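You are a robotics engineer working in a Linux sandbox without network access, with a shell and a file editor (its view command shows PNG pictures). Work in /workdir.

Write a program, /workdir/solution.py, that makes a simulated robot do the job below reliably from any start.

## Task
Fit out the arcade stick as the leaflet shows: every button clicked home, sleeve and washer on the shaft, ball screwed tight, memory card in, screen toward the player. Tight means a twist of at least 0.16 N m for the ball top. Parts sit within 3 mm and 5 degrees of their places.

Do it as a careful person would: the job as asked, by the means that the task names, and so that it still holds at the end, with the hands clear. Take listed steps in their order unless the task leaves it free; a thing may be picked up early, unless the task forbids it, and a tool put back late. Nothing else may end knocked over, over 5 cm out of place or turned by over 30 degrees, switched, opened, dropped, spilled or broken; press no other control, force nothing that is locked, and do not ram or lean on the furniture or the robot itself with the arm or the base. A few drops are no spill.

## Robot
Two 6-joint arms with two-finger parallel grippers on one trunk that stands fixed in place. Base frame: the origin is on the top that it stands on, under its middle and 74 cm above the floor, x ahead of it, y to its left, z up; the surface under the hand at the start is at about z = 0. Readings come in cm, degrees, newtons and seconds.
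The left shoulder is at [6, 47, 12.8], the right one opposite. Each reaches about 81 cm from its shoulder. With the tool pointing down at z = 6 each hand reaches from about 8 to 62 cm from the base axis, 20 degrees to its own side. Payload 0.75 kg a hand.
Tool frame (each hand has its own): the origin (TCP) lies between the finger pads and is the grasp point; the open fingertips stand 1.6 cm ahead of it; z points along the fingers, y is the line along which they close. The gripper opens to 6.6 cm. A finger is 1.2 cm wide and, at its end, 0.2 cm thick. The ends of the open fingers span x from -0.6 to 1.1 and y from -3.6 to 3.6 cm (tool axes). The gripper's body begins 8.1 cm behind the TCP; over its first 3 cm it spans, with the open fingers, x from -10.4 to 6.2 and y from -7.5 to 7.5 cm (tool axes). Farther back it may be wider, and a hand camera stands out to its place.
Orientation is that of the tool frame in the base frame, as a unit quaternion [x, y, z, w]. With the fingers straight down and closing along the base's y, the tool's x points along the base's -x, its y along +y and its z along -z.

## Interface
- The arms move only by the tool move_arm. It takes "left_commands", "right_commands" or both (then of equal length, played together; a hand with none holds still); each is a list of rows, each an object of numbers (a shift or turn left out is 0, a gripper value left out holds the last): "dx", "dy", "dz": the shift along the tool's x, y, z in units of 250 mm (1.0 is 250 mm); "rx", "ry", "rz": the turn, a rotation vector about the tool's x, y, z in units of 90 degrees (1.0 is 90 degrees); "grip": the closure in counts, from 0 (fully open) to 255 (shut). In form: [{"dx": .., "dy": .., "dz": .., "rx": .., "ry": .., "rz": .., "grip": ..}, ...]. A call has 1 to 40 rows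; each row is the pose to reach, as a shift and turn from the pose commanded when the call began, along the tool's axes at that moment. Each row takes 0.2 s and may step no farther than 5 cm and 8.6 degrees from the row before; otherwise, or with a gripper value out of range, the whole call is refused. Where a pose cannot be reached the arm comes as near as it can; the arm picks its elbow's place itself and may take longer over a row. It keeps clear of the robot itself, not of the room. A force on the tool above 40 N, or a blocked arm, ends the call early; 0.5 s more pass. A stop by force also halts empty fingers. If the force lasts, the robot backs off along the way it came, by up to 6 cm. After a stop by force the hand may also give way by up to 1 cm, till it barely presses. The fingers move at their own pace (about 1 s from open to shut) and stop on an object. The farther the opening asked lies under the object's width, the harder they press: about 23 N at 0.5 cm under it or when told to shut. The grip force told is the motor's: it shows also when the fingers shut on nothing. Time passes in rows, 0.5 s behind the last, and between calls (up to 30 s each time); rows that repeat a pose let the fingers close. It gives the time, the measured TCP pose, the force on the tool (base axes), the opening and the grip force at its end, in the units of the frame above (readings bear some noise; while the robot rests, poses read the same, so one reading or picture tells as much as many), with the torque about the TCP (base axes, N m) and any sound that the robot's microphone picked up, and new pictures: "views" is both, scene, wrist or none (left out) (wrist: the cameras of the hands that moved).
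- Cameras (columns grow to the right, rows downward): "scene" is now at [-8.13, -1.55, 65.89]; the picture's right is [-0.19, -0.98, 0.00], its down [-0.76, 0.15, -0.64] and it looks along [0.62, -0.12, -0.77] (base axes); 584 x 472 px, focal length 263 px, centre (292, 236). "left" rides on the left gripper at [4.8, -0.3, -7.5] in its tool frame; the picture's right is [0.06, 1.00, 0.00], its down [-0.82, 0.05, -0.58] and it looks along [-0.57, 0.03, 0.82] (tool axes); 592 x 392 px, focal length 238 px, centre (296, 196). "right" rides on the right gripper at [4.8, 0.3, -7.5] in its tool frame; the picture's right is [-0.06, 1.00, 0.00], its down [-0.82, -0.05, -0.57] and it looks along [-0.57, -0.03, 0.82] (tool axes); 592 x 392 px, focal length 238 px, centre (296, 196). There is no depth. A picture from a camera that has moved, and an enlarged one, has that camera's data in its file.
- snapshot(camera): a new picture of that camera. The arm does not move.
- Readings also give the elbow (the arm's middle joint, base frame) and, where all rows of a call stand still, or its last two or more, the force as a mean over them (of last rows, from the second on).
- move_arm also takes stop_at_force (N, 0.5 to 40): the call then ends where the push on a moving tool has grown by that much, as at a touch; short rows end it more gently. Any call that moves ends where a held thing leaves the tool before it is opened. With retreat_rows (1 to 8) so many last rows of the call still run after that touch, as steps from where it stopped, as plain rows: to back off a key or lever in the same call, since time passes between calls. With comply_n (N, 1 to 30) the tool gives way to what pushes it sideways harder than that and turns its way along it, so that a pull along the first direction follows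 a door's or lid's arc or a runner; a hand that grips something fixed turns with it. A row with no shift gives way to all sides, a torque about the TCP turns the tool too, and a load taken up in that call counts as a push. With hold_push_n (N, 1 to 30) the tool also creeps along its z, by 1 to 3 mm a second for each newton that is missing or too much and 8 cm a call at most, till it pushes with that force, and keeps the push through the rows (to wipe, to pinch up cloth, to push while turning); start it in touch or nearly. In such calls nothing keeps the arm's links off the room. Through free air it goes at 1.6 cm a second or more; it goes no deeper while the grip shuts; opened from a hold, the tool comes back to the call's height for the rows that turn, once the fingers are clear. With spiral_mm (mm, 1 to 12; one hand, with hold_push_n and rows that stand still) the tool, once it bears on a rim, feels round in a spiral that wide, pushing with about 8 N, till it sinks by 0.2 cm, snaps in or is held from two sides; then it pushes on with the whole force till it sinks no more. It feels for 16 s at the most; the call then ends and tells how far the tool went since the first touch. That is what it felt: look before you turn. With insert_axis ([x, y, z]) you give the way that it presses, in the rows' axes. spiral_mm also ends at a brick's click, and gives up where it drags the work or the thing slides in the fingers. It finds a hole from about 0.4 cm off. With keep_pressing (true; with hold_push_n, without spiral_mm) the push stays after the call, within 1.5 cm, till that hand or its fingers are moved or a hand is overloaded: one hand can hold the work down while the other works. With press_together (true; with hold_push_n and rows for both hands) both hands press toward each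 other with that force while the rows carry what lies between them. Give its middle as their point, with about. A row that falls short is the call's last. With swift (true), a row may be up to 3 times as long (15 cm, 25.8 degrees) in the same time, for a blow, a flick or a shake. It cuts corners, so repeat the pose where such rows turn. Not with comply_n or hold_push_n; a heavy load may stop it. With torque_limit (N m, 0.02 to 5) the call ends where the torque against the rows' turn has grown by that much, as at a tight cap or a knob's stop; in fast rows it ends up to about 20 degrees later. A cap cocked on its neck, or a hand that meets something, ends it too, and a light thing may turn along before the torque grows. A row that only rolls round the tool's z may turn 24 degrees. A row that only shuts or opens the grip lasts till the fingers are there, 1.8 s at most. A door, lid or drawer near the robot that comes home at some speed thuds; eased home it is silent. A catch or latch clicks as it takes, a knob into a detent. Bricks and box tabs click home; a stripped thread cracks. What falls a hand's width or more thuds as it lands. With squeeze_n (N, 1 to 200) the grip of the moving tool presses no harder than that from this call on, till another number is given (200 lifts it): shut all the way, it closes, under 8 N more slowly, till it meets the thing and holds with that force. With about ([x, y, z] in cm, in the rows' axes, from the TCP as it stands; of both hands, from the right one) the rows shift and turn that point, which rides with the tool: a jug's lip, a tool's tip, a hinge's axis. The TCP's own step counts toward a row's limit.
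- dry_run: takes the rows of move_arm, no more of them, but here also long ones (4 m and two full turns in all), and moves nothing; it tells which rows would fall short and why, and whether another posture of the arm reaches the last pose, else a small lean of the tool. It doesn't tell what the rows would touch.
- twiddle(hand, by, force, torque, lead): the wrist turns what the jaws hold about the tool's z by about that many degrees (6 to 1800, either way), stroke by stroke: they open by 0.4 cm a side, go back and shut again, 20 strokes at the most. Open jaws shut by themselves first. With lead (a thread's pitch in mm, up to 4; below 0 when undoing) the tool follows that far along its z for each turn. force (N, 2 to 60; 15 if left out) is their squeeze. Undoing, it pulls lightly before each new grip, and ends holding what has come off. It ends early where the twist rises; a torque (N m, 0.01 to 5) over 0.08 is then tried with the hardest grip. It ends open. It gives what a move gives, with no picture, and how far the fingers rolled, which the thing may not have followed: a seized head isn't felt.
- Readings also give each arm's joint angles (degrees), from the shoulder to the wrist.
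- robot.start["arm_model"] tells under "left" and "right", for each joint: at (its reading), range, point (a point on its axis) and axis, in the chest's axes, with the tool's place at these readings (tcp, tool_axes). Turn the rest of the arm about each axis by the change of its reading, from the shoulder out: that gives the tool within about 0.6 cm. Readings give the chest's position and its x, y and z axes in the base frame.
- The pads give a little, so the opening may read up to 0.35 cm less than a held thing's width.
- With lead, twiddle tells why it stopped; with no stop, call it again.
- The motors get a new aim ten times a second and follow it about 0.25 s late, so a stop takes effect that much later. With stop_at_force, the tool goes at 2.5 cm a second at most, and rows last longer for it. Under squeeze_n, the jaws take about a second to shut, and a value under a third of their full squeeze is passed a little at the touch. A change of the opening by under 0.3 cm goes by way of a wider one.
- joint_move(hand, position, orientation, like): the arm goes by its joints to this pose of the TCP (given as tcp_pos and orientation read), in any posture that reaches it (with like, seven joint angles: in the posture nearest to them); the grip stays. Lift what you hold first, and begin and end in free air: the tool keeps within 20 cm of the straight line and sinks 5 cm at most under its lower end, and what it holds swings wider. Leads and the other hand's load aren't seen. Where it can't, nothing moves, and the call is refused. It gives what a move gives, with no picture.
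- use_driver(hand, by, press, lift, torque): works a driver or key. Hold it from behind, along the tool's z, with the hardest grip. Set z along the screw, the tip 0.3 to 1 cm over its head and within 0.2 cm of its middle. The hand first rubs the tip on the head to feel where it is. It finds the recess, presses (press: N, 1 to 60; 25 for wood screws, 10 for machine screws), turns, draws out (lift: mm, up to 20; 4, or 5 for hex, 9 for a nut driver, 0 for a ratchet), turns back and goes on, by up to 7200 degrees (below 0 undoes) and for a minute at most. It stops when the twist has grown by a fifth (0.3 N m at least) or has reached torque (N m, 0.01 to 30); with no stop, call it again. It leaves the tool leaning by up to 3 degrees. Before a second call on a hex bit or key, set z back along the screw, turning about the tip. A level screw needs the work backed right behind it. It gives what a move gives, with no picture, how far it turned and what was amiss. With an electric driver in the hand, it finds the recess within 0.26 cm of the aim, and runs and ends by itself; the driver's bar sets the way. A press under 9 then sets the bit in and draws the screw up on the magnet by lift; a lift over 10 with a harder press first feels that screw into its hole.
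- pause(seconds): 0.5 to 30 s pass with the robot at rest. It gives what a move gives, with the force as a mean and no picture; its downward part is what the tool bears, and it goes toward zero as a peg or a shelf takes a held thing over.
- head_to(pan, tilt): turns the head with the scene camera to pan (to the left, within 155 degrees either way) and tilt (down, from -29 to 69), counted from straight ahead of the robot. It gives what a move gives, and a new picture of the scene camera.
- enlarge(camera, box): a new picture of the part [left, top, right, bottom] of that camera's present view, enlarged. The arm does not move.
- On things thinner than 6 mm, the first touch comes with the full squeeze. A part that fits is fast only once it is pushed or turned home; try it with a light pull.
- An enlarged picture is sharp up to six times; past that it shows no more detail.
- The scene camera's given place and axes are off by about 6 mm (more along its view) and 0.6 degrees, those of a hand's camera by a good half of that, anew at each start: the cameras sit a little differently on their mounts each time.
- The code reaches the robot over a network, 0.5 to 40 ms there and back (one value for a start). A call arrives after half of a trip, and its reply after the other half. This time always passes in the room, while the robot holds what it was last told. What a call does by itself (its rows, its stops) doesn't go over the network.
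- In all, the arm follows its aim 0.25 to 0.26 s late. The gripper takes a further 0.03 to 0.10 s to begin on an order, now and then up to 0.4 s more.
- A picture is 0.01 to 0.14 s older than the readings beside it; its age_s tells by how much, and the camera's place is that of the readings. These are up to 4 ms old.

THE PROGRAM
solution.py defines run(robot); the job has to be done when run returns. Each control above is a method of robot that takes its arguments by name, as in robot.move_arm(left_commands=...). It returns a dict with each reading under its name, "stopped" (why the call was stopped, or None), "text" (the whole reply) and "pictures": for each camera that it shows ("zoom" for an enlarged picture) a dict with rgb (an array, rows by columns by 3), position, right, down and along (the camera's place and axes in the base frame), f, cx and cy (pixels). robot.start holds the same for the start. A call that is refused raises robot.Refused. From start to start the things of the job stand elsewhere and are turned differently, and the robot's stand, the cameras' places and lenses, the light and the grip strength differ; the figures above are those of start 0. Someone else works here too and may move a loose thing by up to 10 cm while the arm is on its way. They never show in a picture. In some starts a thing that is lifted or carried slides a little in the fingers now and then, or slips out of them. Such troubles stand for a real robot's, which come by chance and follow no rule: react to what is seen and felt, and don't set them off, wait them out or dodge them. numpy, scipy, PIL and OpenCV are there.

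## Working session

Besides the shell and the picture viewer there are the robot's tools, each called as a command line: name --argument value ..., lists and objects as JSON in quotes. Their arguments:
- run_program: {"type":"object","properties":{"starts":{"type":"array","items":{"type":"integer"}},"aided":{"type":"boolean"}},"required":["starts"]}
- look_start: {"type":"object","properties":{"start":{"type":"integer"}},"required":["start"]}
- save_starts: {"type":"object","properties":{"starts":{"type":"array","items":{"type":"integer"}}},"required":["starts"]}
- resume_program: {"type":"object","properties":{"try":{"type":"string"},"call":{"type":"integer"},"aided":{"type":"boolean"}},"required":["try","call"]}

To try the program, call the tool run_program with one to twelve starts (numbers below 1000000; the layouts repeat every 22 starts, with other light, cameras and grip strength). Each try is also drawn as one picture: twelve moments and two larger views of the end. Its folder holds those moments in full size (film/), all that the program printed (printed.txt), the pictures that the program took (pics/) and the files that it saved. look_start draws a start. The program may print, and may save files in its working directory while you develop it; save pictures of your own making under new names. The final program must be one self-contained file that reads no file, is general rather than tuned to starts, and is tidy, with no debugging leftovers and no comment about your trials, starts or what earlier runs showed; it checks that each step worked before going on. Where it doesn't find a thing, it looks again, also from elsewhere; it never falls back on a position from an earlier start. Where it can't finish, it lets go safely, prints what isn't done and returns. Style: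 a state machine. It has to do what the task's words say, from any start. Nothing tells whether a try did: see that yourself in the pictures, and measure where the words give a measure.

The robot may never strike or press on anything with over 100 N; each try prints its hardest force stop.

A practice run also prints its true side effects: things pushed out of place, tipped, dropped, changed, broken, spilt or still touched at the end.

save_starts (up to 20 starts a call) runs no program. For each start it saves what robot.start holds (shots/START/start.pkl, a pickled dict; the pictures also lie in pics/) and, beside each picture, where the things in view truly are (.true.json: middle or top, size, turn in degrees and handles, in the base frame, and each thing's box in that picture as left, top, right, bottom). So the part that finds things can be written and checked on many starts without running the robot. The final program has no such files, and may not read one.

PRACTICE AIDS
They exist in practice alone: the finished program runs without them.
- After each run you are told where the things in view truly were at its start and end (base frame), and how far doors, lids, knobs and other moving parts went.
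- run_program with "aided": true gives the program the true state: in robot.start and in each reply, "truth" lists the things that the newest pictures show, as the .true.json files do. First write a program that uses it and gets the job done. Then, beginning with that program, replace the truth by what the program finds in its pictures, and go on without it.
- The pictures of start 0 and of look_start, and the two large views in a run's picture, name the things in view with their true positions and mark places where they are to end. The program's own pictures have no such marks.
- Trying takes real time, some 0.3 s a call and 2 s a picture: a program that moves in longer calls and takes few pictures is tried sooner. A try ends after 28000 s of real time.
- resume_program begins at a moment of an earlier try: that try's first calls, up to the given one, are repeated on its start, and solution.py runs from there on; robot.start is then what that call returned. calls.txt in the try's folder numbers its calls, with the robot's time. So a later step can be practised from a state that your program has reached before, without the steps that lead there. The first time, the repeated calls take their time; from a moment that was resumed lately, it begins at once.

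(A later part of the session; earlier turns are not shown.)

```bash
cd /workdir && ls -la . src dev && cat build.sh && cat src/10_geom.py src/20_panel.py
```

```text
.:
total 108
drwxr-xr-x  9 agent agent  4096 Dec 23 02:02 .
drwxr-xr-x 22 root  root   4096 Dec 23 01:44 ..
drwxr-xr-x  2 agent agent  4096 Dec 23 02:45 __pycache__
-rwxr-xr-x  1 agent agent   372 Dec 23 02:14 build.sh
drwxr-xr-x  3 agent agent  4096 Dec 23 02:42 dev
-rwxr-xr-x  1 agent agent   714 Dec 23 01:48 mont.py
drwxr-xr-x  2 agent agent  4096 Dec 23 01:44 pics
-rwxr-xr-x  1 agent agent   107 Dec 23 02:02 py
drwxr-xr-x 38 agent agent  4096 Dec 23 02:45 runs
drwxr-xr-x 13 agent agent  4096 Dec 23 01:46 shots
-rw-r--r--  1 agent agent 59838 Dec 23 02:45 solution.py
drwxr-xr-x  2 agent agent  4096 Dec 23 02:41 src
drwxr-xr-x  3 agent agent  4096 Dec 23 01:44 start0

dev:
total 139036
drwxr-xr-x 3 agent agent      4096 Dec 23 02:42 .
drwxr-xr-x 9 agent agent      4096 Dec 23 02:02 ..
drwxr-xr-x 2 agent agent      4096 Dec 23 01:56 __pycache__
-rw-r--r-- 1 agent agent      1692 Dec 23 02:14 chk_survey.py
-rw-r--r-- 1 agent agent     53265 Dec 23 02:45 core.py
-rw-r--r-- 1 agent agent      3054 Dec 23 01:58 fingerfit.py
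-rw-r--r-- 1 agent agent      1218 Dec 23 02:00 head.py
-rw-r--r-- 1 agent agent      2022 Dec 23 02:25 lagfit.py
-rw-r--r-- 1 agent agent      4187 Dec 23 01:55 lib0.py
-rw-r--r-- 1 agent agent      2226 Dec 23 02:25 off.py
-rw-r--r-- 1 agent agent 142232834 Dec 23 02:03 surveys.pkl
-rw-r--r-- 1 agent agent      1178 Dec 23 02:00 t1.py
-rw-r--r-- 1 agent agent      1736 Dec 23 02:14 t2.py
-rw-r--r-- 1 agent agent      1631 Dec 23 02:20 t3.py
-rw-r--r-- 1 agent agent       871 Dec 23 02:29 t4.py
-rw-r--r-- 1 agent agent      2606 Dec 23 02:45 t5.py
-rw-r--r-- 1 agent agent       755 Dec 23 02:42 t6.py
-rw-r--r-- 1 agent agent      5941 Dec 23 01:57 vis0.py
-rw-r--r-- 1 agent agent      2747 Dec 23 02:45 x0.py

src:
total 76
drwxr-xr-x 2 agent agent  4096 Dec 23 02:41 .
drwxr-xr-x 9 agent agent  4096 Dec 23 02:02 ..
-rw-r--r-- 1 agent agent  5542 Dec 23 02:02 10_geom.py
-rw-r--r-- 1 agent agent  5760 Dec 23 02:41 20_panel.py
-rw-r--r-- 1 agent agent 18003 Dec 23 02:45 30_parts.py
-rw-r--r-- 1 agent agent  9766 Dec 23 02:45 40_arm.py
-rw-r--r-- 1 agent agent  8735 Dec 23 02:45 50_plan.py
-rw-r--r-- 1 agent agent  5459 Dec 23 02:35 60_eyes.py
#!/bin/bash
# build.sh [test.py] : solution.py = src/*.py (+ a development tail); lines marked #dev are left out of the plain build
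cd /workdir; cat src/*.py > dev/core.py
if [ -n "$1" ]; then cp dev/core.py solution.py; printf '\n\n' >> solution.py; cat dev/head.py "$@" >> solution.py; else grep -v '#dev' dev/core.py > solution.py; fi
python3 -m py_compile solution.py
"""Fits out the arcade stick in the leaflet's order: buttons, card, sleeve, washer, ball.

Lengths are in cm and angles in degrees; a pose is a 4 x 4 matrix. The scene camera finds the
things, the hand cameras guide each grasp and each insertion, and a state machine (Job) checks
every step before it goes on.
"""
import itertools
from dataclasses import dataclass
from enum import Enum, auto

import cv2
import numpy as np
from scipy.spatial.transform import Rotation

# ---------------------------------------------------------------- geometry

UP = np.array([0.0, 0.0, 1.0])
norm = np.linalg.norm
inv = np.linalg.inv


def unit(v):
    return v / (norm(v, axis=-1, keepdims=True) + 1e-12)


def shift(x=0.0, y=0.0, z=0.0):
    pose = np.eye(4)
    pose[:3, 3] = x, y, z
    return pose


def turn(axis, angle):
    """The pose that turns about the x, y or z axis."""
    i, j = {"x": (1, 2), "y": (2, 0), "z": (0, 1)}[axis]
    c, s = np.cos(np.radians(angle)), np.sin(np.radians(angle))
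    pose = np.eye(4)
    pose[i, i], pose[i, j], pose[j, i], pose[j, j] = c, -s, s, c
    return pose


def spin(rotvec, pivot=(0.0, 0.0, 0.0)):
    """The pose that turns by a rotation vector about a point."""
    pose = np.eye(4)
    pose[:3, :3] = cv2.Rodrigues(np.radians(np.asarray(rotvec, float)))[0]
    pose[:3, 3] = pivot - pose[:3, :3] @ pivot
    return pose


def rotvec_of(pose):
    return Rotation.from_matrix(pose[:3, :3]).as_rotvec(degrees=True)


def apply(pose, points):
    return np.asarray(points, float) @ pose[:3, :3].T + pose[:3, 3]


def heading(v):
    return np.degrees(np.arctan2(v[1], v[0]))


def angle_between(a, b):
    return np.degrees(np.arctan2(norm(np.cross(a, b)), np.dot(a, b)))


def swing(a, b):
    """The shortest rotation vector that takes direction a to direction b."""
    return unit(np.cross(a, b)) * angle_between(a, b)


def pointing_down(point, yaw, lean=0.0):
    """A tool pose whose camera looks toward yaw and whose fingers lean that way."""
    return shift(*point) @ turn("z", yaw) @ turn("y", 180 - lean)


def ring(radius, z, count=48):
    a = np.arange(count) * 2 * np.pi / count
    return np.c_[radius * np.cos(a), radius * np.sin(a), np.full(count, float(z))]


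def robust_fit(residuals, spread, scale, start=None, rounds=4):
    """Gauss-Newton with Cauchy weights; each parameter is expected within its spread of zero."""
    spread = np.asarray(spread, float)
    x = np.zeros(len(spread)) if start is None else start
    for _ in range(rounds):
        r = residuals(x)
        slope = np.array([(residuals(x + d) - r) / 1e-3 for d in np.eye(len(x)) * 1e-3])
        weighted = slope / (scale ** 2 + r ** 2)
        x = x - np.linalg.solve(weighted @ slope.T + np.diag(spread ** -2.0),
                                weighted @ r + x / spread ** 2)
    return x


@dataclass
class View:
    """A picture with the pose and lens of the camera that took it."""
    rgb: np.ndarray
    pose: np.ndarray
    focal: float
    centre: np.ndarray

    @staticmethod
    def of(picture):
        u, _, vt = np.linalg.svd(np.array([picture[k] for k in ("right", "down", "along")], float).T)
        pose = shift(*picture["position"])
        pose[:3, :3] = u @ vt
        return View(np.asarray(picture["rgb"], np.float32), pose, picture["f"],
                    np.array([picture["cx"], picture["cy"]]) - 0.5)

    @property
    def eye(self):
        return self.pose[:3, 3]

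    @property
    def size(self):
        return np.array(self.rgb.shape[1::-1])

    def depth(self, points):
        return (points - self.eye) @ self.pose[:3, 2]

    def project(self, points):
        d = (points - self.eye) @ self.pose[:3, :3]
        return self.centre + self.focal * d[..., :2] / np.maximum(d[..., 2:], 0.3)

    def rays(self, pixels):
        d = (np.asarray(pixels, float) - self.centre) / self.focal
        return unit(np.concatenate([d, np.ones_like(d[..., :1])], -1) @ self.pose[:3, :3].T)

    def at_height(self, pixels, z):
        d = self.rays(pixels)
        return self.eye + d * (z - self.eye[2]) / np.minimum(d[..., 2:], -1e-3)

    def shows(self, pixels, margin=0):
        return np.all((pixels >= margin) & (pixels <= self.size - 1 - margin), -1)


def sample(image, pixels):
    """The image's values at a two-dimensional array of pixel positions."""
    pixels = pixels.astype(np.float32)
    return cv2.remap(image, pixels[..., 0], pixels[..., 1], cv2.INTER_LINEAR,
                     borderMode=cv2.BORDER_REPLICATE)


def across(view, points, tangents):
    """Where points on curves appear, and the curves' unit normals in the picture."""
    pixels = view.project(points)
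    t = unit(view.project(points + 0.01 * tangents) - pixels)
    return pixels, np.c_[-t[:, 1], t[:, 0]]


def stitched(whole, tiles):
    """One large view, made of a picture and enlarged parts of it."""
    zoom = tiles[0].focal / whole.focal
    low = np.min([-tile.centre * tiles[0].focal / tile.focal for tile in tiles], 0)
    high = np.max([(tile.size - tile.centre) * tiles[0].focal / tile.focal for tile in tiles], 0)
    grid = np.stack(np.meshgrid(*map(np.arange, low, high - 1)), -1) / (zoom * whole.focal)
    rgb = sample(whole.rgb, whole.centre + grid * whole.focal)
    for tile in tiles:
        pixels = tile.centre + grid * tile.focal
        inside = tile.shows(pixels)
        sharp = sample(tile.rgb, pixels)[inside]
        rgb[inside] = sharp * np.median((rgb[inside][::7] + 1) / (sharp[::7] + 1), 0)
    return View(rgb, whole.pose, zoom * whole.focal, -low)


# ---------------------------------------------------------------- the case
# Its frame lies in the middle of the panel: x to the player's right, y away from the player.

PANEL_HEIGHT = 5.3
PANEL_HALF = np.array([14.0, 8.8])
HOLES = {"blue": (1.5, -0.6), "white": (5.3, 0.7), "purple": (9.1, 0.7),
         "red": (0.8, -4.6), "yellow": (4.6, -3.3), "green": (8.4, -3.3),
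         "orange": (6.8, 6.2), "pink": (10.6, 6.2)}
SMALL = ("orange", "pink")
SHAFT = (-8.8, -1.2)
SHAFT_TOP = 3.5
SLOT = (-2.2, 6.2)


def panel_lines():
    """Points on the panel's white lines, with the lines' directions."""
    points, tangents = [], []

    def circle(centre, radius, count):
        points.append(ring(radius, 0, count) + [*centre, 0])
        tangents.append(np.cross(UP, ring(1, 0, count)))

    def line(a, b, count):
        points.append(np.linspace([*a, 0], [*b, 0], count))
        tangents.append(np.tile(unit(points[-1][1] - points[-1][0]), (count, 1)))

    for name, centre in HOLES.items():
        circle(centre, 1.257 if name in SMALL else 1.562, 24)
    circle(SHAFT, 3.078, 72)
    line((-13.5, 4.21), (13.5, 4.21), 80)
    for s in (-1, 1):
        line((SLOT[0] - 2.15, SLOT[1] + s * 0.894), (SLOT[0] + 2.15, SLOT[1] + s * 0.894), 14)
        line((SLOT[0] + s * 2.44, SLOT[1] - 0.6), (SLOT[0] + s * 2.44, SLOT[1] + 0.6), 6)
        line((-12.5, s * 8.777), (12.5, s * 8.777), 60)
        line((s * 13.977, -7.3), (s * 13.977, 7.3), 36)
    return np.vstack(points), np.vstack(tangents)


LINE_POINTS, LINE_TANGENTS = panel_lines()


def paleness(view):
    return cv2.GaussianBlur(view.rgb.min(2), (0, 0), 0.6)


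def match_lines(view, pale, case, reach):
    """Looks across each panel line for a thin bright ridge: which were found, where, and the normals."""
    points, tangents = apply(case, LINE_POINTS), LINE_TANGENTS @ case[:3, :3].T
    pixels, normals = across(view, points, tangents)
    beside = view.project(points + 0.12 * np.cross(case[:3, 2], tangents))
    step = np.clip(np.abs(((beside - pixels) * normals).sum(1)) / 3.5, 0.5, 8)
    ticks = np.arange(-2 * reach - 4, 2 * reach + 5)
    profile = sample(pale, pixels[:, None] + normals[:, None] * (step[:, None] * ticks)[..., None])
    middle, flank = profile[:, 4:-4], np.maximum(profile[:, :-8], profile[:, 8:])
    contrast = (middle - flank) / (flank + 25)
    ridge = (middle >= profile[:, 3:-5]) & (middle >= profile[:, 5:-3]) & (contrast > 0.12)
    score = ridge * np.minimum(contrast, 0.3) * (1 - 0.3 * np.abs(ticks[4:-4]) / reach)
    rows, best = np.arange(len(points)), score.argmax(1)
    window = profile[rows[:, None], best[:, None] + np.arange(9)]
    weight = np.maximum(window - (0.7 * flank + 0.3 * middle)[rows, best, None], 1e-6)
    offset = (best - 2 * reach + weight @ np.arange(-4, 5) / weight.sum(1)) * step
    found = (score[rows, best] > 0) & view.shows(pixels, 3) & (view.depth(points) > 2)
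    return found, (pixels + normals * offset[:, None])[found], normals[found]


def track_case(view, case, reaches=(7, 4, 2, 2)):
    """Refines the case's pose; also gives how many line points then match."""
    pale, misfit = paleness(view), np.zeros(0)
    for reach in reaches:
        found, targets, normals = match_lines(view, pale, case, reach)
        if found.sum() < 30:
            return case, 0
        points = apply(case, LINE_POINTS[found])

        def motion(x):
            return shift(*x[:3]) @ spin(x[3:], points.mean(0))

        def residuals(x):
            return ((view.project(apply(motion(x), points)) - targets) * normals).sum(1)

        x = robust_fit(residuals, [0.5] * 3 + [1.5] * 3, reach / 6)
        case, misfit = motion(x) @ case, np.abs(residuals(x))
    return case, int((misfit < 0.6).sum())


def search_case(view, near, span, turns):
    """The likeliest poses of the case within a span of a pose and in its plane, best first."""
    cell = 0.2
    pale = paleness(view)
    width = max(5, int(0.45 * view.focal / norm(view.eye - near[:3, 3])) | 1)
    ground = cv2.morphologyEx(pale, cv2.MORPH_OPEN, np.ones((width, width)))
    ridges = np.clip((pale - ground) / (ground + 25) - 0.2, 0, 0.25)
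    ticks = np.arange(-17 - span, 17 + span, cell / 3)
    pixels = view.project(apply(near, np.stack(np.meshgrid(ticks, ticks, [0.0]), -1)[:, :, 0]))
    plan = cv2.resize(sample(ridges, pixels) * view.shows(pixels), None, fx=1 / 3, fy=1 / 3,
                      interpolation=cv2.INTER_AREA)
    guesses = []
    for yaw in turns:
        cells = ((apply(turn("z", yaw), LINE_POINTS) + 17) / cell).astype(int)
        pattern = np.zeros((round(34 / cell),) * 2, np.float32)
        pattern[cells[:, 1], cells[:, 0]] = 1
        pattern = cv2.GaussianBlur(pattern, (0, 0), 1.2) - cv2.GaussianBlur(pattern, (0, 0), 4)
        _, score, _, corner = cv2.minMaxLoc(cv2.matchTemplate(plan, pattern, cv2.TM_CCORR))
        guesses.append((score, near @ shift(*(np.array(corner) * cell - span)) @ turn("z", yaw)))
    return [pose for _, pose in sorted(guesses, key=lambda guess: -guess[0])]


def find_case(view, near, span, turns, slant):
    """The case's pose, slanted by no more than that from the given one, or None."""
    fits = [track_case(view, guess, (12, 8, 5, 3, 2, 2)) for guess in search_case(view, near, span, turns)[:3]]
    fits.append(track_case(view, near))
    fits = [(count, case) for case, count in fits
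            if count >= 60 and angle_between(case[:3, 2], near[:3, 2]) < slant
            and abs(case[2, 3] - near[2, 3]) < 0.4 * slant]
    return max(fits, key=lambda fit: fit[0])[1] if fits else None


def levelled(case):
    """The case's pose with what was measured of its height and slant taken out."""
    return shift(*case[:2, 3], PANEL_HEIGHT) @ turn("z", heading(case[:, 0]))
```

```bash
cd /workdir && cat src/30_parts.py
```

```text
# ---------------------------------------------------------------- the parts
# A part's frame lies in the middle of its foot, with z up when it is fitted.


def lathe(*profile):
    return np.vstack([ring(radius, z) for radius, z in profile])


def block(half_x, half_y, low, high):
    return np.array(list(itertools.product((-half_x, half_x), (-half_y, half_y), (low, high))), float)


def loft(*profile):
    """A solid through rectangles with rounded corners, each given by its half sides and its height."""
    corner = ring(0.1, 0, 8) @ turn("z", 22.5)[:3, :3]
    return np.vstack([corner + np.sign(corner) * [x - 0.092, y - 0.092, 0] + [0, 0, z] for x, y, z in profile])


@dataclass(frozen=True, eq=False)
class Part:
    name: str
    kind: str
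    colour: str
    pieces: tuple  # corners of convex pieces
    rests: tuple  # the poses in which it can lie on a level surface, the upright one first
    seat: tuple  # where its foot belongs, in the case's frame

    @property
    def corners(self):
        return np.vstack(self.pieces)

    @property
    def height(self):
        return self.corners[:, 2].max()

    @property
    def radius(self):
        return self.corners[:, 0].max()

    def middle(self, pose):
        return apply(pose, [0, 0, BALL_MIDDLE if self.kind == "ball" else self.height / 2])


def make_part(name, kind, colour, pieces, rests, seat=()):
    lying = [shift(z=-apply(rest, np.vstack(pieces))[:, 2].min()) @ rest for rest in rests]
    return Part(name, kind, colour, tuple(pieces), (np.eye(4), *lying), seat)


def make_button(colour):
    r = 1.35 if colour in SMALL else 1.65
    pieces = [lathe((r - 0.4, 0), (r - 0.18, 0.25), (r - 0.18, BUTTON_DEPTH)),
              lathe((r, BUTTON_DEPTH), (r, 2.5), (r - 0.1, 2.6)),
              lathe((r - 0.45, 2.6), (r - 0.45, 2.9), (r - 0.55, 3.0))]
    return make_part(f"{colour} button", "button", colour, pieces, [turn("y", 85), turn("y", 180)],
                     (*HOLES[colour], -BUTTON_DEPTH))


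BUTTON_DEPTH = 2.25
BALL_RADIUS, BALL_MIDDLE = 1.75, 1.55
BUTTONS = [make_button(colour) for colour in ("purple", "white", "blue", "green", "yellow", "red", "pink", "orange")]
CARD = make_part("memory card", "card", "white",
                 [loft((2.25, 0.7, 0), (2.35, 0.8, 0.32), (2.35, 0.8, 6.52), (2.28, 0.73, 6.6))],
                 [turn("x", 90), turn("y", 90)], (*SLOT, -3.6))
SLEEVE = make_part("sleeve", "sleeve", "black", [lathe((0.7, 0), (0.7, 2.6))], [turn("y", 90)], (*SHAFT, 0))
WASHER = make_part("washer", "washer", "red", [lathe((1.9, 0), (1.9, 0.2))], [], (*SHAFT, 0))
BALL = make_part("ball top", "ball", "red",
                 [lathe(*[(BALL_RADIUS * np.sin(a), BALL_MIDDLE + BALL_RADIUS * np.cos(a))
                          for a in np.linspace(0, np.arccos(-BALL_MIDDLE / BALL_RADIUS), 22)])], [], (*SHAFT, 2.7))
STEPS = [*BUTTONS, CARD, SLEEVE, WASHER, BALL]
HOLDER = make_part("peg holder", "holder", "black", [block(2.6, 8.2, 0, 0.8)], [])
PEGS, PEG_SHOULDER, PEG_TOP = (-5.6, 0, 5.6), 1.8, 2.4
LEAFLET_CORNERS = np.array([[0, -21, 0], [0, 21, 0], [13.5, 21, 26.5], [13.5, -21, 26.5]])
CASE_CORNERS = block(*PANEL_HALF, -PANEL_HEIGHT, 0)

# ---------------------------------------------------------------- seeing the parts

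MAT_COLOUR = np.array([95, 126, 112], np.float32)
HUES = {"red": (3, 11, 0.33), "orange": (24, 10, 0.5), "yellow": (48, 14, 0.5), "green": (130, 13, 0.42),
        "blue": (220, 20, 0.45), "purple": (270, 22, 0.33), "pink": (337, 14, 0.2),
        "mat": (155, 25, 0.15), "screen": (88, 20, 0.24)}


def mat_balance(rgb):
    """The colour gains that give the mat its usual colour."""
    r, g, b = rgb[::3, ::3].reshape(-1, 3).T
    mat = (g > 1.12 * r) & (g < 1.7 * r) & (g > 0.95 * b) & (b > 0.85 * r) & (g > 55)
    return MAT_COLOUR / np.percentile(np.c_[r, g, b][mat], 60, axis=0).astype(np.float32)


def coloured(view, colour):
    """Which pixels of a colour-balanced view have that colour."""
    hue, saturation, value = cv2.split(cv2.cvtColor(cv2.GaussianBlur(view.rgb, (0, 0), 0.9), cv2.COLOR_RGB2HSV))
    if colour == "black":
        return (value < 48) | (value < 85) & (saturation < 0.13)
    if colour == "white":
        warm = (hue < 122) | (hue > 330)
        return (value > 60) & (saturation < np.where(warm, 0.2, np.where(value > 170, 0.1, 0.03)))
    middle, width, least = HUES[colour]
    return (np.abs((hue - middle + 180) % 360 - 180) < width) & (saturation * np.minimum(value / 70, 1) > least)


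def grown(mask, margin):
    return cv2.dilate(mask.astype(np.uint8), np.ones((2 * margin + 1,) * 2)) > 0


def without_specks(mask, margin):
    return grown(~grown(~mask, margin), margin)


def silhouette(view, pieces, grow=0):
    """Which pixels these convex pieces cover."""
    mask = np.zeros(view.rgb.shape[:2], np.uint8)
    for piece in pieces:
        depth = view.depth(piece)
        front, back = piece[depth > 1], piece[depth <= 1]
        if len(front) and len(back):
            share = (depth[depth > 1, None] - 1) / (depth[depth > 1, None] - depth[depth <= 1])
            front = np.vstack([front, *(front[:, None] + share[..., None] * (back - front[:, None]))])
        if len(front):
            hull = cv2.convexHull(view.project(front).astype(np.float32))
            cv2.fillConvexPoly(mask, np.round(hull * 4).astype(np.int32), 1, shift=2)
    return grown(mask, grow)


def pieces_at(part, pose):
    return [apply(pose, piece) for piece in part.pieces]


def outline(view, part, pose):
    """Points on the part that lie on its outline in the picture, and the outward normals there."""
    pieces = pieces_at(part, pose)
    hulls = [piece[cv2.convexHull(view.project(piece).astype(np.float32), returnPoints=False)[:, 0]] for piece in pieces]
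    flats = [view.project(hull) for hull in hulls]
    sides = [np.roll(flat, -1, 0) - flat for flat in flats]
    outward = [unit(side[:, ::-1] * [1, -1]) for side in sides]
    points, normals = [], []
    for k, hull in enumerate(hulls):
        way = np.r_[0, np.cumsum(norm(sides[k], axis=1))]
        at = np.interp((np.arange(64) + 0.5) * way[-1] / 64, way, np.arange(len(way)))
        i = np.minimum(at.astype(int), len(hull) - 1)
        on = hull[i] + (at - i)[:, None] * (np.roll(hull, -1, 0) - hull)[i]
        free = np.ones(len(on), bool)
        for other in set(range(len(hulls))) - {k}:
            free &= ((view.project(on)[:, None] - flats[other]) * outward[other]).sum(2).max(1) > 0
        points.append(on[free])
        normals.append(outward[k][i][free])
    return np.vstack(points), np.vstack(normals)


def match_outline(view, belief, pixels, normals, reach):
    """Looks across an outline for where the part's colour ends: where that was found, and the places."""
    ticks = np.arange(-reach - 3, reach + 3.1, 0.5)
    profile = sample(belief, pixels[:, None] + normals[:, None] * ticks[:, None])
    mean = cv2.blur(profile, (5, 1))
    drop = mean[:, 2:-10] - mean[:, 10:-2]
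    best = (drop + 0.1 * (profile[:, 5:-7] - profile[:, 7:-5]) - 0.2 * np.abs(ticks[6:-6]) / reach).argmax(1)
    found = (drop[np.arange(len(best)), best] > 0.7) & view.shows(pixels, 3)
    edge = pixels + normals * ticks[best + 6, None]
    colours = sample(view.rgb, edge[:, None] + normals[:, None] * np.linspace(-2.5, 2.5, 11)[:, None])
    change = colours[:, 0] - colours[:, -1]
    share = ((colours - colours[:, -1:]) * change[:, None]).sum(2) / ((change ** 2).sum(1)[:, None] + 1)
    edge += normals * np.clip(5.5 * (share.clip(0, 1).mean(1) - 0.5), -1.5, 1.5)[:, None]
    return found, edge


def fit_outline(view, belief, part, pose, spread, reaches):
    """Moves a pose, within a spread of shifts and turns, onto the outline; also gives the share that fits."""
    start, pivot, x = pose, part.middle(pose), np.zeros(6)

    def motion(y):
        return shift(*y[:3]) @ spin(y[3:], pivot)

    for reach in reaches:
        points, normals = outline(view, part, pose)
        found, targets = match_outline(view, belief, view.project(points), normals, reach)
        if found.sum() < 8:
            return pose, 0.0
        points = apply(inv(motion(x)), points[found])

        def residuals(y):
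            return ((view.project(apply(motion(y), points)) - targets[found]) * normals[found]).sum(1)

        x = robust_fit(residuals, spread, reach / 3, x, 2)
        pose = motion(x) @ start
    return pose, float((1 / (1 + (residuals(x) / 0.7) ** 2)).sum() / len(found))


def edge_strength(slopes, pixels, normals):
    """How sharply the colour changes across an outline, for each row of pixel positions."""
    return norm(sample(slopes[0], pixels) * normals[:, :1] + sample(slopes[1], pixels) * normals[:, 1:], axis=2)


def refine(view, part, pose, spread):
    """Searches within a spread of shifts and turns for the pose whose outline lies on the picture's edges."""
    pivot, spread = part.middle(pose), np.asarray(spread, float)
    grain = max(1.0, 0.02 * view.focal / norm(pivot - view.eye))
    levels = [np.log(cv2.GaussianBlur(view.rgb, (0, 0), blur * grain) + 25) * blur * grain for blur in (1.5, 0.7)]
    coarse, fine = (np.gradient(level, axis=(1, 0)) for level in levels)

    def motion(x):
        return shift(*x[:3]) @ spin(x[3:], pivot)

    x, draws = np.zeros(6), np.random.default_rng(0).normal(size=(2000, 6)) * np.linspace(0, 1.5, 2000)[:, None] ** 0.5
    for width in (1, 0.4, 0.15):
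        points, normals = outline(view, part, motion(x) @ pose)
        steps = width * spread * draws
        moved = points + steps[:, None, :3] + np.cross(np.radians(steps[:, None, 3:]), points - pivot)
        score = np.tanh(edge_strength(coarse, view.project(moved), normals) / 0.12).mean(1)
        x = x + steps[np.argmax(score - 0.008 * (((x + steps) / spread) ** 2).sum(1))]
    for reach in (4, 2.5, 1.5):
        points, normals = outline(view, part, motion(x) @ pose)
        ticks = np.linspace(-1, 1, 41)[:, None]
        pixels = view.project(points) + normals * (reach * grain * ticks)[..., None]
        strength = edge_strength(fine, pixels, normals)
        best = strength.argmax(0)
        targets = pixels[best, np.arange(len(best))]
        found = (strength.max(0) > 0.025) & (np.abs(ticks[best, 0]) < 1) & view.shows(targets, 2)
        points = apply(inv(motion(x)), points)

        def residuals(y):
            return ((view.project(apply(motion(y), points)) - targets) * normals).sum(1)[found]

        x = robust_fit(residuals, spread, reach * grain / 3, x, 2)
    return motion(x) @ pose, float((np.abs(residuals(x)) < 0.8 * grain).sum() / len(found))


def overlap(view, belief, part, pose):
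    """How well the part's silhouette covers the pixels of its colour and no others (0 to 1)."""
    cover = silhouette(view, pieces_at(part, pose))
    if part is WASHER:
        cover &= ~silhouette(view, [apply(pose, ring(0.75, 0.2))])
    hit, hidden = (cover & (belief == 1)).sum(), (cover & (belief == 0.5)).sum()
    return hit / ((belief == 1).sum() + (cover & (belief == 0)).sum() + 0.15 * hidden + 1)


def cropped(view, low, high):
    """A part of a view, and the slices that cut it out."""
    low, high = np.maximum(low, 0).astype(int), np.minimum(high, view.size).astype(int)
    window = np.s_[low[1]:high[1], low[0]:high[0]]
    return View(view.rgb[window], view.pose, view.focal, view.centre - low), window


def blobs(view, mask, hidden):
    """Each patch of a mask as a small view with its belief: 1 in it, 0 outside, a half where hidden."""
    _, labels, stats, _ = cv2.connectedComponentsWithStats(mask.astype(np.uint8))
    for label, (x, y, width, height, area) in enumerate(stats):
        if label and area > 40:
            pad = 12 + max(width, height) // 2
            small, window = cropped(view, [x - pad, y - pad], [x + width + pad, y + height + pad])
            yield small, np.where(labels[window] == label, 1, 0.5 * (hidden | mask)[window]).astype(np.float32)


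@dataclass
class Sighting:
    score: float
    part: Part
    pose: np.ndarray


def explain(view, belief, part, floor, leeway):
    """The pose, lying on a level at that height, in which the part best explains a patch."""
    centroid = np.argwhere(belief == 1).mean(0)[::-1]
    area, guesses = (belief == 1).sum(), []
    for rest in part.rests:
        middle = part.middle(rest)
        spot = view.at_height(centroid, floor + middle[2])
        span = 180 if part.kind in ("card", "holder") else 1 if abs(rest[2, 2]) > 0.9 else 360
        poses = [shift(*spot) @ turn("z", yaw) @ shift(*-middle) @ rest for yaw in range(0, span, 15)]
        if not 0.15 < area / (silhouette(view, pieces_at(part, poses[0])).sum() + 1) < 3:
            continue
        poses.sort(key=lambda pose: -overlap(view, belief, part, pose))
        guesses += [(pose, 0.0 if rest is part.rests[0] else 0.04) for pose in poses[:5 if part is CARD else 3]]
    best, wide = Sighting(0.0, part, None), max(4, 0.25 * area ** 0.5)
    for guess, doubt in guesses:
        pose, share = fit_outline(view, belief, part, guess, [2, 2, leeway, 0.1, 0.1, 30], (wide, wide / 2, 3, 2))
        score = overlap(view, belief, part, pose) + 0.5 * share - doubt - 0.01 * ((pose[2, 3] - guess[2, 3]) / leeway) ** 2
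        if score > best.score:
            best = Sighting(score, part, pose)
    return best


def find_leaflet(view):
    """The pose of the leaflet's lower edge, from where white paper borders on the mat."""
    paper = cv2.GaussianBlur(coloured(view, "white").astype(np.float32) - coloured(view, "mat"), (0, 0), 1.2)
    a, b, c, d = LEAFLET_CORNERS
    edge = np.vstack([np.linspace(a, b, 30), np.linspace(a, d, 40)[1:10], np.linspace(b, c, 40)[1:10]])
    inward = 0.5 * np.repeat([unit(d - a), [0, 1, 0], [0, -1, 0]], [30, 9, 9], 0)
    spots = np.array(list(itertools.product(np.arange(38, 66, 0.4), np.arange(-34, 12, 0.8), [0])))
    guesses = []
    for yaw in range(-20, 21, 2):
        inner, outer = (spots[:, None] + apply(turn("z", yaw), edge + s * inward) for s in (1, -1))
        score = (sample(paper, view.project(inner)) - sample(paper, view.project(outer))).mean(1)
        guesses.append((score.max(), shift(*spots[score.argmax()]) @ turn("z", yaw)))
    return max(guesses, key=lambda guess: guess[0])[1]


def inside(pose, half, point):
    return bool(np.all(np.abs(apply(inv(pose), point)[:2]) < half))


class Bench:
    """What is known of where things are."""

    def __init__(self):
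        self.case = self.leaflet = self.holder = None
        self.loose = {}
        self.fitted = []

    @property
    def unfitted(self):
        return [part for part in STEPS if part not in self.fitted]

    def seat(self, part):
        return self.case @ shift(*part.seat)

    def floors(self, part, point):
        """The heights of what a part may lie on at that point."""
        if inside(self.case, PANEL_HALF, point):
            return [PANEL_HEIGHT]
        if part is not HOLDER and self.holder is not None and inside(self.holder, HOLDER.corners.max(0)[:2], point):
            return [HOLDER.height] + [PEG_SHOULDER] * (part is WASHER)
        behind = apply(inv(self.leaflet), point)
        on_bench = -12 < point[0] < 70 and -59 < point[1] < (24.5 if point[0] > 18 else 36)
        return [0.0] if on_bench and (behind[0] < 0 or abs(behind[1]) > 21) else []

    def masks(self, view, colour, screened):
        """Which pixels may belong to a loose part of that colour, and of which it cannot be told."""
        grow = int(0.25 * view.focal / norm(view.eye - self.case[:3, 3])) + 1
        case = silhouette(view, [apply(self.case, CASE_CORNERS)], grow)
        others = np.any([without_specks(coloured(view, hue), 2) for hue in HOLES if hue != colour], 0)
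        mask = coloured(view, colour)
        alike = silhouette(view, [piece for part in self.fitted if part.colour == colour
                                  for piece in pieces_at(part, self.seat(part))[part.kind == "button":]], grow) | screened
        if colour in ("white", "black"):
            alike |= silhouette(view, [apply(self.leaflet, LEAFLET_CORNERS)], 2 * grow)
            panel = silhouette(view, [apply(self.case, np.minimum(block(*PANEL_HALF - 0.4, 0, 0), [20, 4, 0]))])
            holes = [ring(1.6, 0) + [*centre, 0] for centre in HOLES.values()] + [block(2.5, 0.9, 0, 0) + [*SLOT, 0]]
            alike |= case & ~panel | silhouette(view, [apply(self.case, hole) for hole in holes], grow)
        if colour == "white":
            mask |= grown(without_specks(coloured(view, "screen"), 1), 2 * grow) & ~coloured(view, "mat") & ~others
        if colour == "black" and self.holder is not None:
            alike |= silhouette(view, [apply(self.holder, HOLDER.corners)], grow)
        return without_specks(mask & ~alike, grow // 2), alike | case | grown(others, 2)

    def recognise(self, view, parts, leeway, screened=False, near=None):
        """The poses of those of these parts that a colour-balanced view shows (within 12 cm of a point)."""
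        sightings = []
        for colour in {part.colour for part in parts}:
            for number, (small, belief) in enumerate(blobs(view, *self.masks(view, colour, screened))):
                centroid = np.argwhere(belief == 1).mean(0)[::-1]
                for part, floor in itertools.product(parts, (0.0, HOLDER.height, PEG_SHOULDER, PANEL_HEIGHT)):
                    spot = small.at_height(centroid, floor + part.height / 2)
                    if part.colour == colour and floor in self.floors(part, spot) and (near is None or norm(spot - near) < 12):
                        sightings.append((explain(small, belief, part, floor, leeway), (colour, number)))
        found, taken = {}, set()
        for sighting, patch in sorted(sightings, key=lambda entry: -entry[0].score):
            if sighting.score > 0.8 and sighting.part not in found and patch not in taken:
                found[sighting.part] = sighting.pose
                taken.add(patch)
        self.sightings = sightings  #dev
        return found
```

```bash
cd /workdir && cat src/40_arm.py
```

```text
# ---------------------------------------------------------------- the arms

UPPER_ARM = np.array([5.955, 0.0, 30.0])
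FOREARM = 30.0
HAND_LENGTH = 19.97
TIP = 1.6
FULL_OPENING = 6.6
JOINT_RANGE = np.array([[-170, -95, 8, -165, 12, -165], [170, 65, 170, 165, 119, 165]])


def finger_edges(opening):
    """Points on the fingers' outlines as the hand camera sees them, with their directions (tool frame)."""
    points, tangents = [], []
    for s in (-1, 1):
        y = opening / 2 - 0.015
        for a, b, count in (((-0.2, y, 1.47), (-0.93, y + 0.206, -0.53), 30),
                            ((0.82, y, 1.46), (-0.2, y, 1.47), 14),
                            ((1.22, y + 1.04, -0.54), (0.82, y + 0.135, 1.46), 30)):
            a, b = np.array(a) * [1, s, 1], np.array(b) * [1, s, 1]
            points.append(a + np.linspace(0.1, 0.9, count)[:, None] * (b - a))
            tangents.append(np.tile(s * (b - a), (count, 1)))
    return np.vstack(points), np.vstack(tangents)


def mount_from_fingers(view):
    """Where the camera sits on the tool, from a view (in the tool frame) of the open fingers."""
    light = np.log(cv2.GaussianBlur(view.rgb[..., 1], (0, 0), 0.7) + 80)
    points, tangents = finger_edges(FULL_OPENING)
    offset = np.zeros(3)
    for reach in (24, 16, 8, 4, 3, 3):
        pixels, normals = across(view, points - offset, tangents)
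        ticks = np.arange(-reach, reach + 0.1, 0.25)
        profile = sample(light, pixels[:, None] + normals[:, None] * ticks[:, None])
        dark = profile[:, :-8] < profile.min(1, keepdims=True) + 0.3
        rise = (profile[:, 8:] - profile[:, :-8]) * dark
        targets, found = pixels + normals * ticks[rise.argmax(1) + 4, None], rise.max(1) > 0.1
        offset = robust_fit(lambda x: ((view.project(points - x) - targets) * normals).sum(1)[found],
                            [1.0] * 3, reach / 6, offset)
    return shift(*offset) @ view.pose


class Blocked(Exception):
    """A move was cut short or cannot be made."""


class Arm:
    """One arm, steered in true poses: it allows for its joints' offsets, sag and friction."""

    def __init__(self, robot, side):
        self.robot, self.side = robot, side
        start = robot.start
        self.shoulder = np.add(start["chest position"], start["arm_model"][side]["point"][1])
        self.offsets = np.zeros(6)
        self.calibrated = False
        self.case = None
        self.balance = None
        self.sounds = ""
        self.read(start)
        self.given_mount = inv(self.reading) @ View.of(start["pictures"][side]).pose
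        self.mount = self.given_mount
        self.command = None

    def forward(self, q):
        return (shift(*self.shoulder) @ turn("z", q[0]) @ turn("y", q[1]) @ shift(*UPPER_ARM)
                @ turn("y", q[2] - 90) @ shift(FOREARM) @ turn("x", q[3]) @ turn("y", q[4])
                @ turn("x", q[5]) @ shift(HAND_LENGTH) @ turn("y", 90))

    def to_wrist(self, pose):
        return pose[:3, 3] - HAND_LENGTH * pose[:3, 2] - self.shoulder

    def joints(self, pose):
        """The joint angles, elbow up, that bring the tool to a pose or stretch toward it."""
        w = self.to_wrist(pose)
        out, span, upper = norm(w[:2]), norm(w), norm(UPPER_ARM)
        rise = np.arctan2(w[2], out) + np.arccos(min(1, (upper ** 2 + span ** 2 - FOREARM ** 2) / (2 * upper * span)))
        shoulder = heading(UPPER_ARM[::2]) - np.degrees(rise)
        pitch = heading([out - upper * np.cos(rise), upper * np.sin(rise) - w[2]])
        m = turn("y", -pitch) @ turn("z", -heading(w)) @ pose @ turn("y", -90)
        return np.array([heading(w), shoulder, pitch + 90 - shoulder, heading([-m[2, 0], m[1, 0]]),
                         heading([m[0, 0], norm(m[1:3, 0])]), heading([m[0, 2], m[0, 1]])])

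    def reaches(self, pose, stretch=58.0):
        if norm(self.to_wrist(pose)) > stretch:
            return False
        q = self.joints(pose)
        return bool(np.all((q > JOINT_RANGE[0]) & (q < JOINT_RANGE[1])))

    def bearing(self, point):
        return heading(point[:2] - self.shoulder[:2])

    def read(self, reply):
        self.reply = reply
        self.reading = shift(*reply[f"{self.side}_tcp_pos"])
        self.reading[:3, :3] = Rotation.from_quat(reply[f"{self.side}_orientation"]).as_matrix()
        self.q = self.joints(self.reading)
        self.opening = reply[f"{self.side}_grip_width"]
        self.force = np.array(reply[f"{self.side}_force"])
        self.sounds += "".join(line for line in reply["text"].splitlines() if line.startswith("heard"))

    @property
    def pose(self):
        return self.forward(self.q + self.offsets)

    def view_of(self, picture):
        view = View.of(picture)
        view.pose = self.forward(self.joints(view.pose @ inv(self.given_mount)) + self.offsets) @ self.mount
        return view

    def look(self):
        return self.view_of(self.robot.snapshot(camera=self.side)["pictures"][self.side])

    def jump(self, q):
        """Goes to joint angles by the robot's own planner, after which the command is known exactly."""
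        pose = self.forward(q)
        self.read(self.robot.joint_move(hand=self.side, position=pose[:3, 3].tolist(),
                                        orientation=Rotation.from_matrix(pose[:3, :3]).as_quat().tolist()))
        self.command = q.copy()

    def play(self, commands, opening=None, **options):
        """Sends joint commands as rows, with more rows between those that lie far apart."""
        poses, last = [self.forward(self.command)], self.command
        for q in commands:
            step = inv(poses[-1]) @ self.forward(q)
            count = int(max(norm(step[:3, 3]) / 4.6, norm(rotvec_of(step)) / 8.0)) + 1
            poses += [self.forward(between) for between in np.linspace(last, q, count + 1)[1:]]
            last = q
        for first in range(0, len(poses) - 1, 40):
            steps = [inv(poses[first]) @ pose for pose in poses[first + 1:first + 41]]
            self.send(steps, opening, **options)
            if self.reply["stopped"] or "out of reach" in self.reply["text"]:
                self.command = self.q.copy()
                raise Blocked(self.reply["stopped"] or "out of reach")
        self.command = last.copy()

    def send(self, steps, opening=None, **options):
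        rows = [dict(zip(("dx", "dy", "dz", "rx", "ry", "rz"), np.r_[step[:3, 3] / 25, rotvec_of(step) / 90].tolist()))
                for step in steps]
        if opening is not None:
            rows[0]["grip"] = float(255 * (1 - np.clip(opening / FULL_OPENING, 0, 1)))
        self.read(self.robot.move_arm(**{f"{self.side}_commands": rows}, **options))

    @staticmethod
    def lag(q, direction):
        """How far the joints stand from their commands while they move in these directions (-1 to 1)."""
        load = np.sin(np.radians(q[1] + 11))
        rising = np.array([-0.17, 0.6 * load ** 2, -0.08, -0.25, -0.2, -0.25])
        falling = np.array([0.17, 1.6 + 1.5 * load, 0.8, 0.25, 0.45, 0.25])
        return (rising + falling) / 2 + direction * (rising - falling) / 2

    def follow(self, path, **options):
        """Moves through true joint angles, leading each joint by its lag, and ends without strain."""
        commands, last, direction = [], self.q, np.zeros(6)
        for q in np.array(path) - self.offsets:
            direction = np.clip(direction + (q - last) / 0.1, -1, 1)
            commands.append(q - self.lag(q, direction))
            last = q
        self.play([*commands, commands[-1], last - self.lag(last, 0)], **options)

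    def line(self, start, goal, pace):
        """Joint angles along a straight way of the tool, slowing down toward its end."""
        step = inv(start) @ goal
        rotvec = rotvec_of(step)
        count = int(1.5 * max(norm(step[:3, 3]) / pace, norm(rotvec) / 7)) + 1
        shares = np.sin(np.linspace(0, np.pi / 2, count + 1)[1:])
        return [self.joints(start @ shift(*(s * step[:3, 3])) @ spin(s * rotvec)) for s in shares]

    def glide(self, goal, pace=1.0, **options):
        self.follow(self.line(self.pose, goal, pace), **options)

    def turns_to(self, point, target):
        """The turns of waist, shoulder and elbow that bring a point of the tool to a nearby target."""
        here = apply(self.pose, point)
        levers = np.array([apply(self.forward(self.q + self.offsets + 0.1 * d), point) - here for d in np.eye(6)[:3]]) / 0.1
        return np.linalg.solve(levers.T, target - here), levers

    def aim(self, point, target, tolerance):
        """Nudges waist and elbow till the shoulder alone can lower a point of the tool onto a target."""
        for _ in range(8):
            turns, levers = self.turns_to(point, target)
            note('   aim', turns * norm(levers, axis=1), self.q - self.command) if tolerance < 0.05 else 0  #dev
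            turns = np.r_[turns * (np.abs(turns) * norm(levers[:, :2], axis=1) > tolerance) * [1, 0, 1], 0, 0, 0]
            if not turns.any():
                return
            way = np.sign(turns)
            verge = self.q - self.lag(self.q, 0.7 * way)
            self.play([verge + way * np.maximum(0, way * (self.command - verge)) + 0.8 * turns])

    def lower(self, point, height):
        """Lowers a point of the tool a little by the shoulder alone; gives how far it stays above that height."""
        turns, levers = self.turns_to(point, apply(self.pose, point))
        drop = (height - apply(self.pose, point)[2]) / levers[1, 2] * np.eye(6)[1]
        self.follow([self.q + self.offsets + share * drop for share in (0.25, 0.5, 0.7, 0.85, 1)])
        return apply(self.pose, point)[2] - height

    def grip(self, opening, **options):
        self.play([self.q - self.lag(self.q, 0)] * 2, opening, **options)
```

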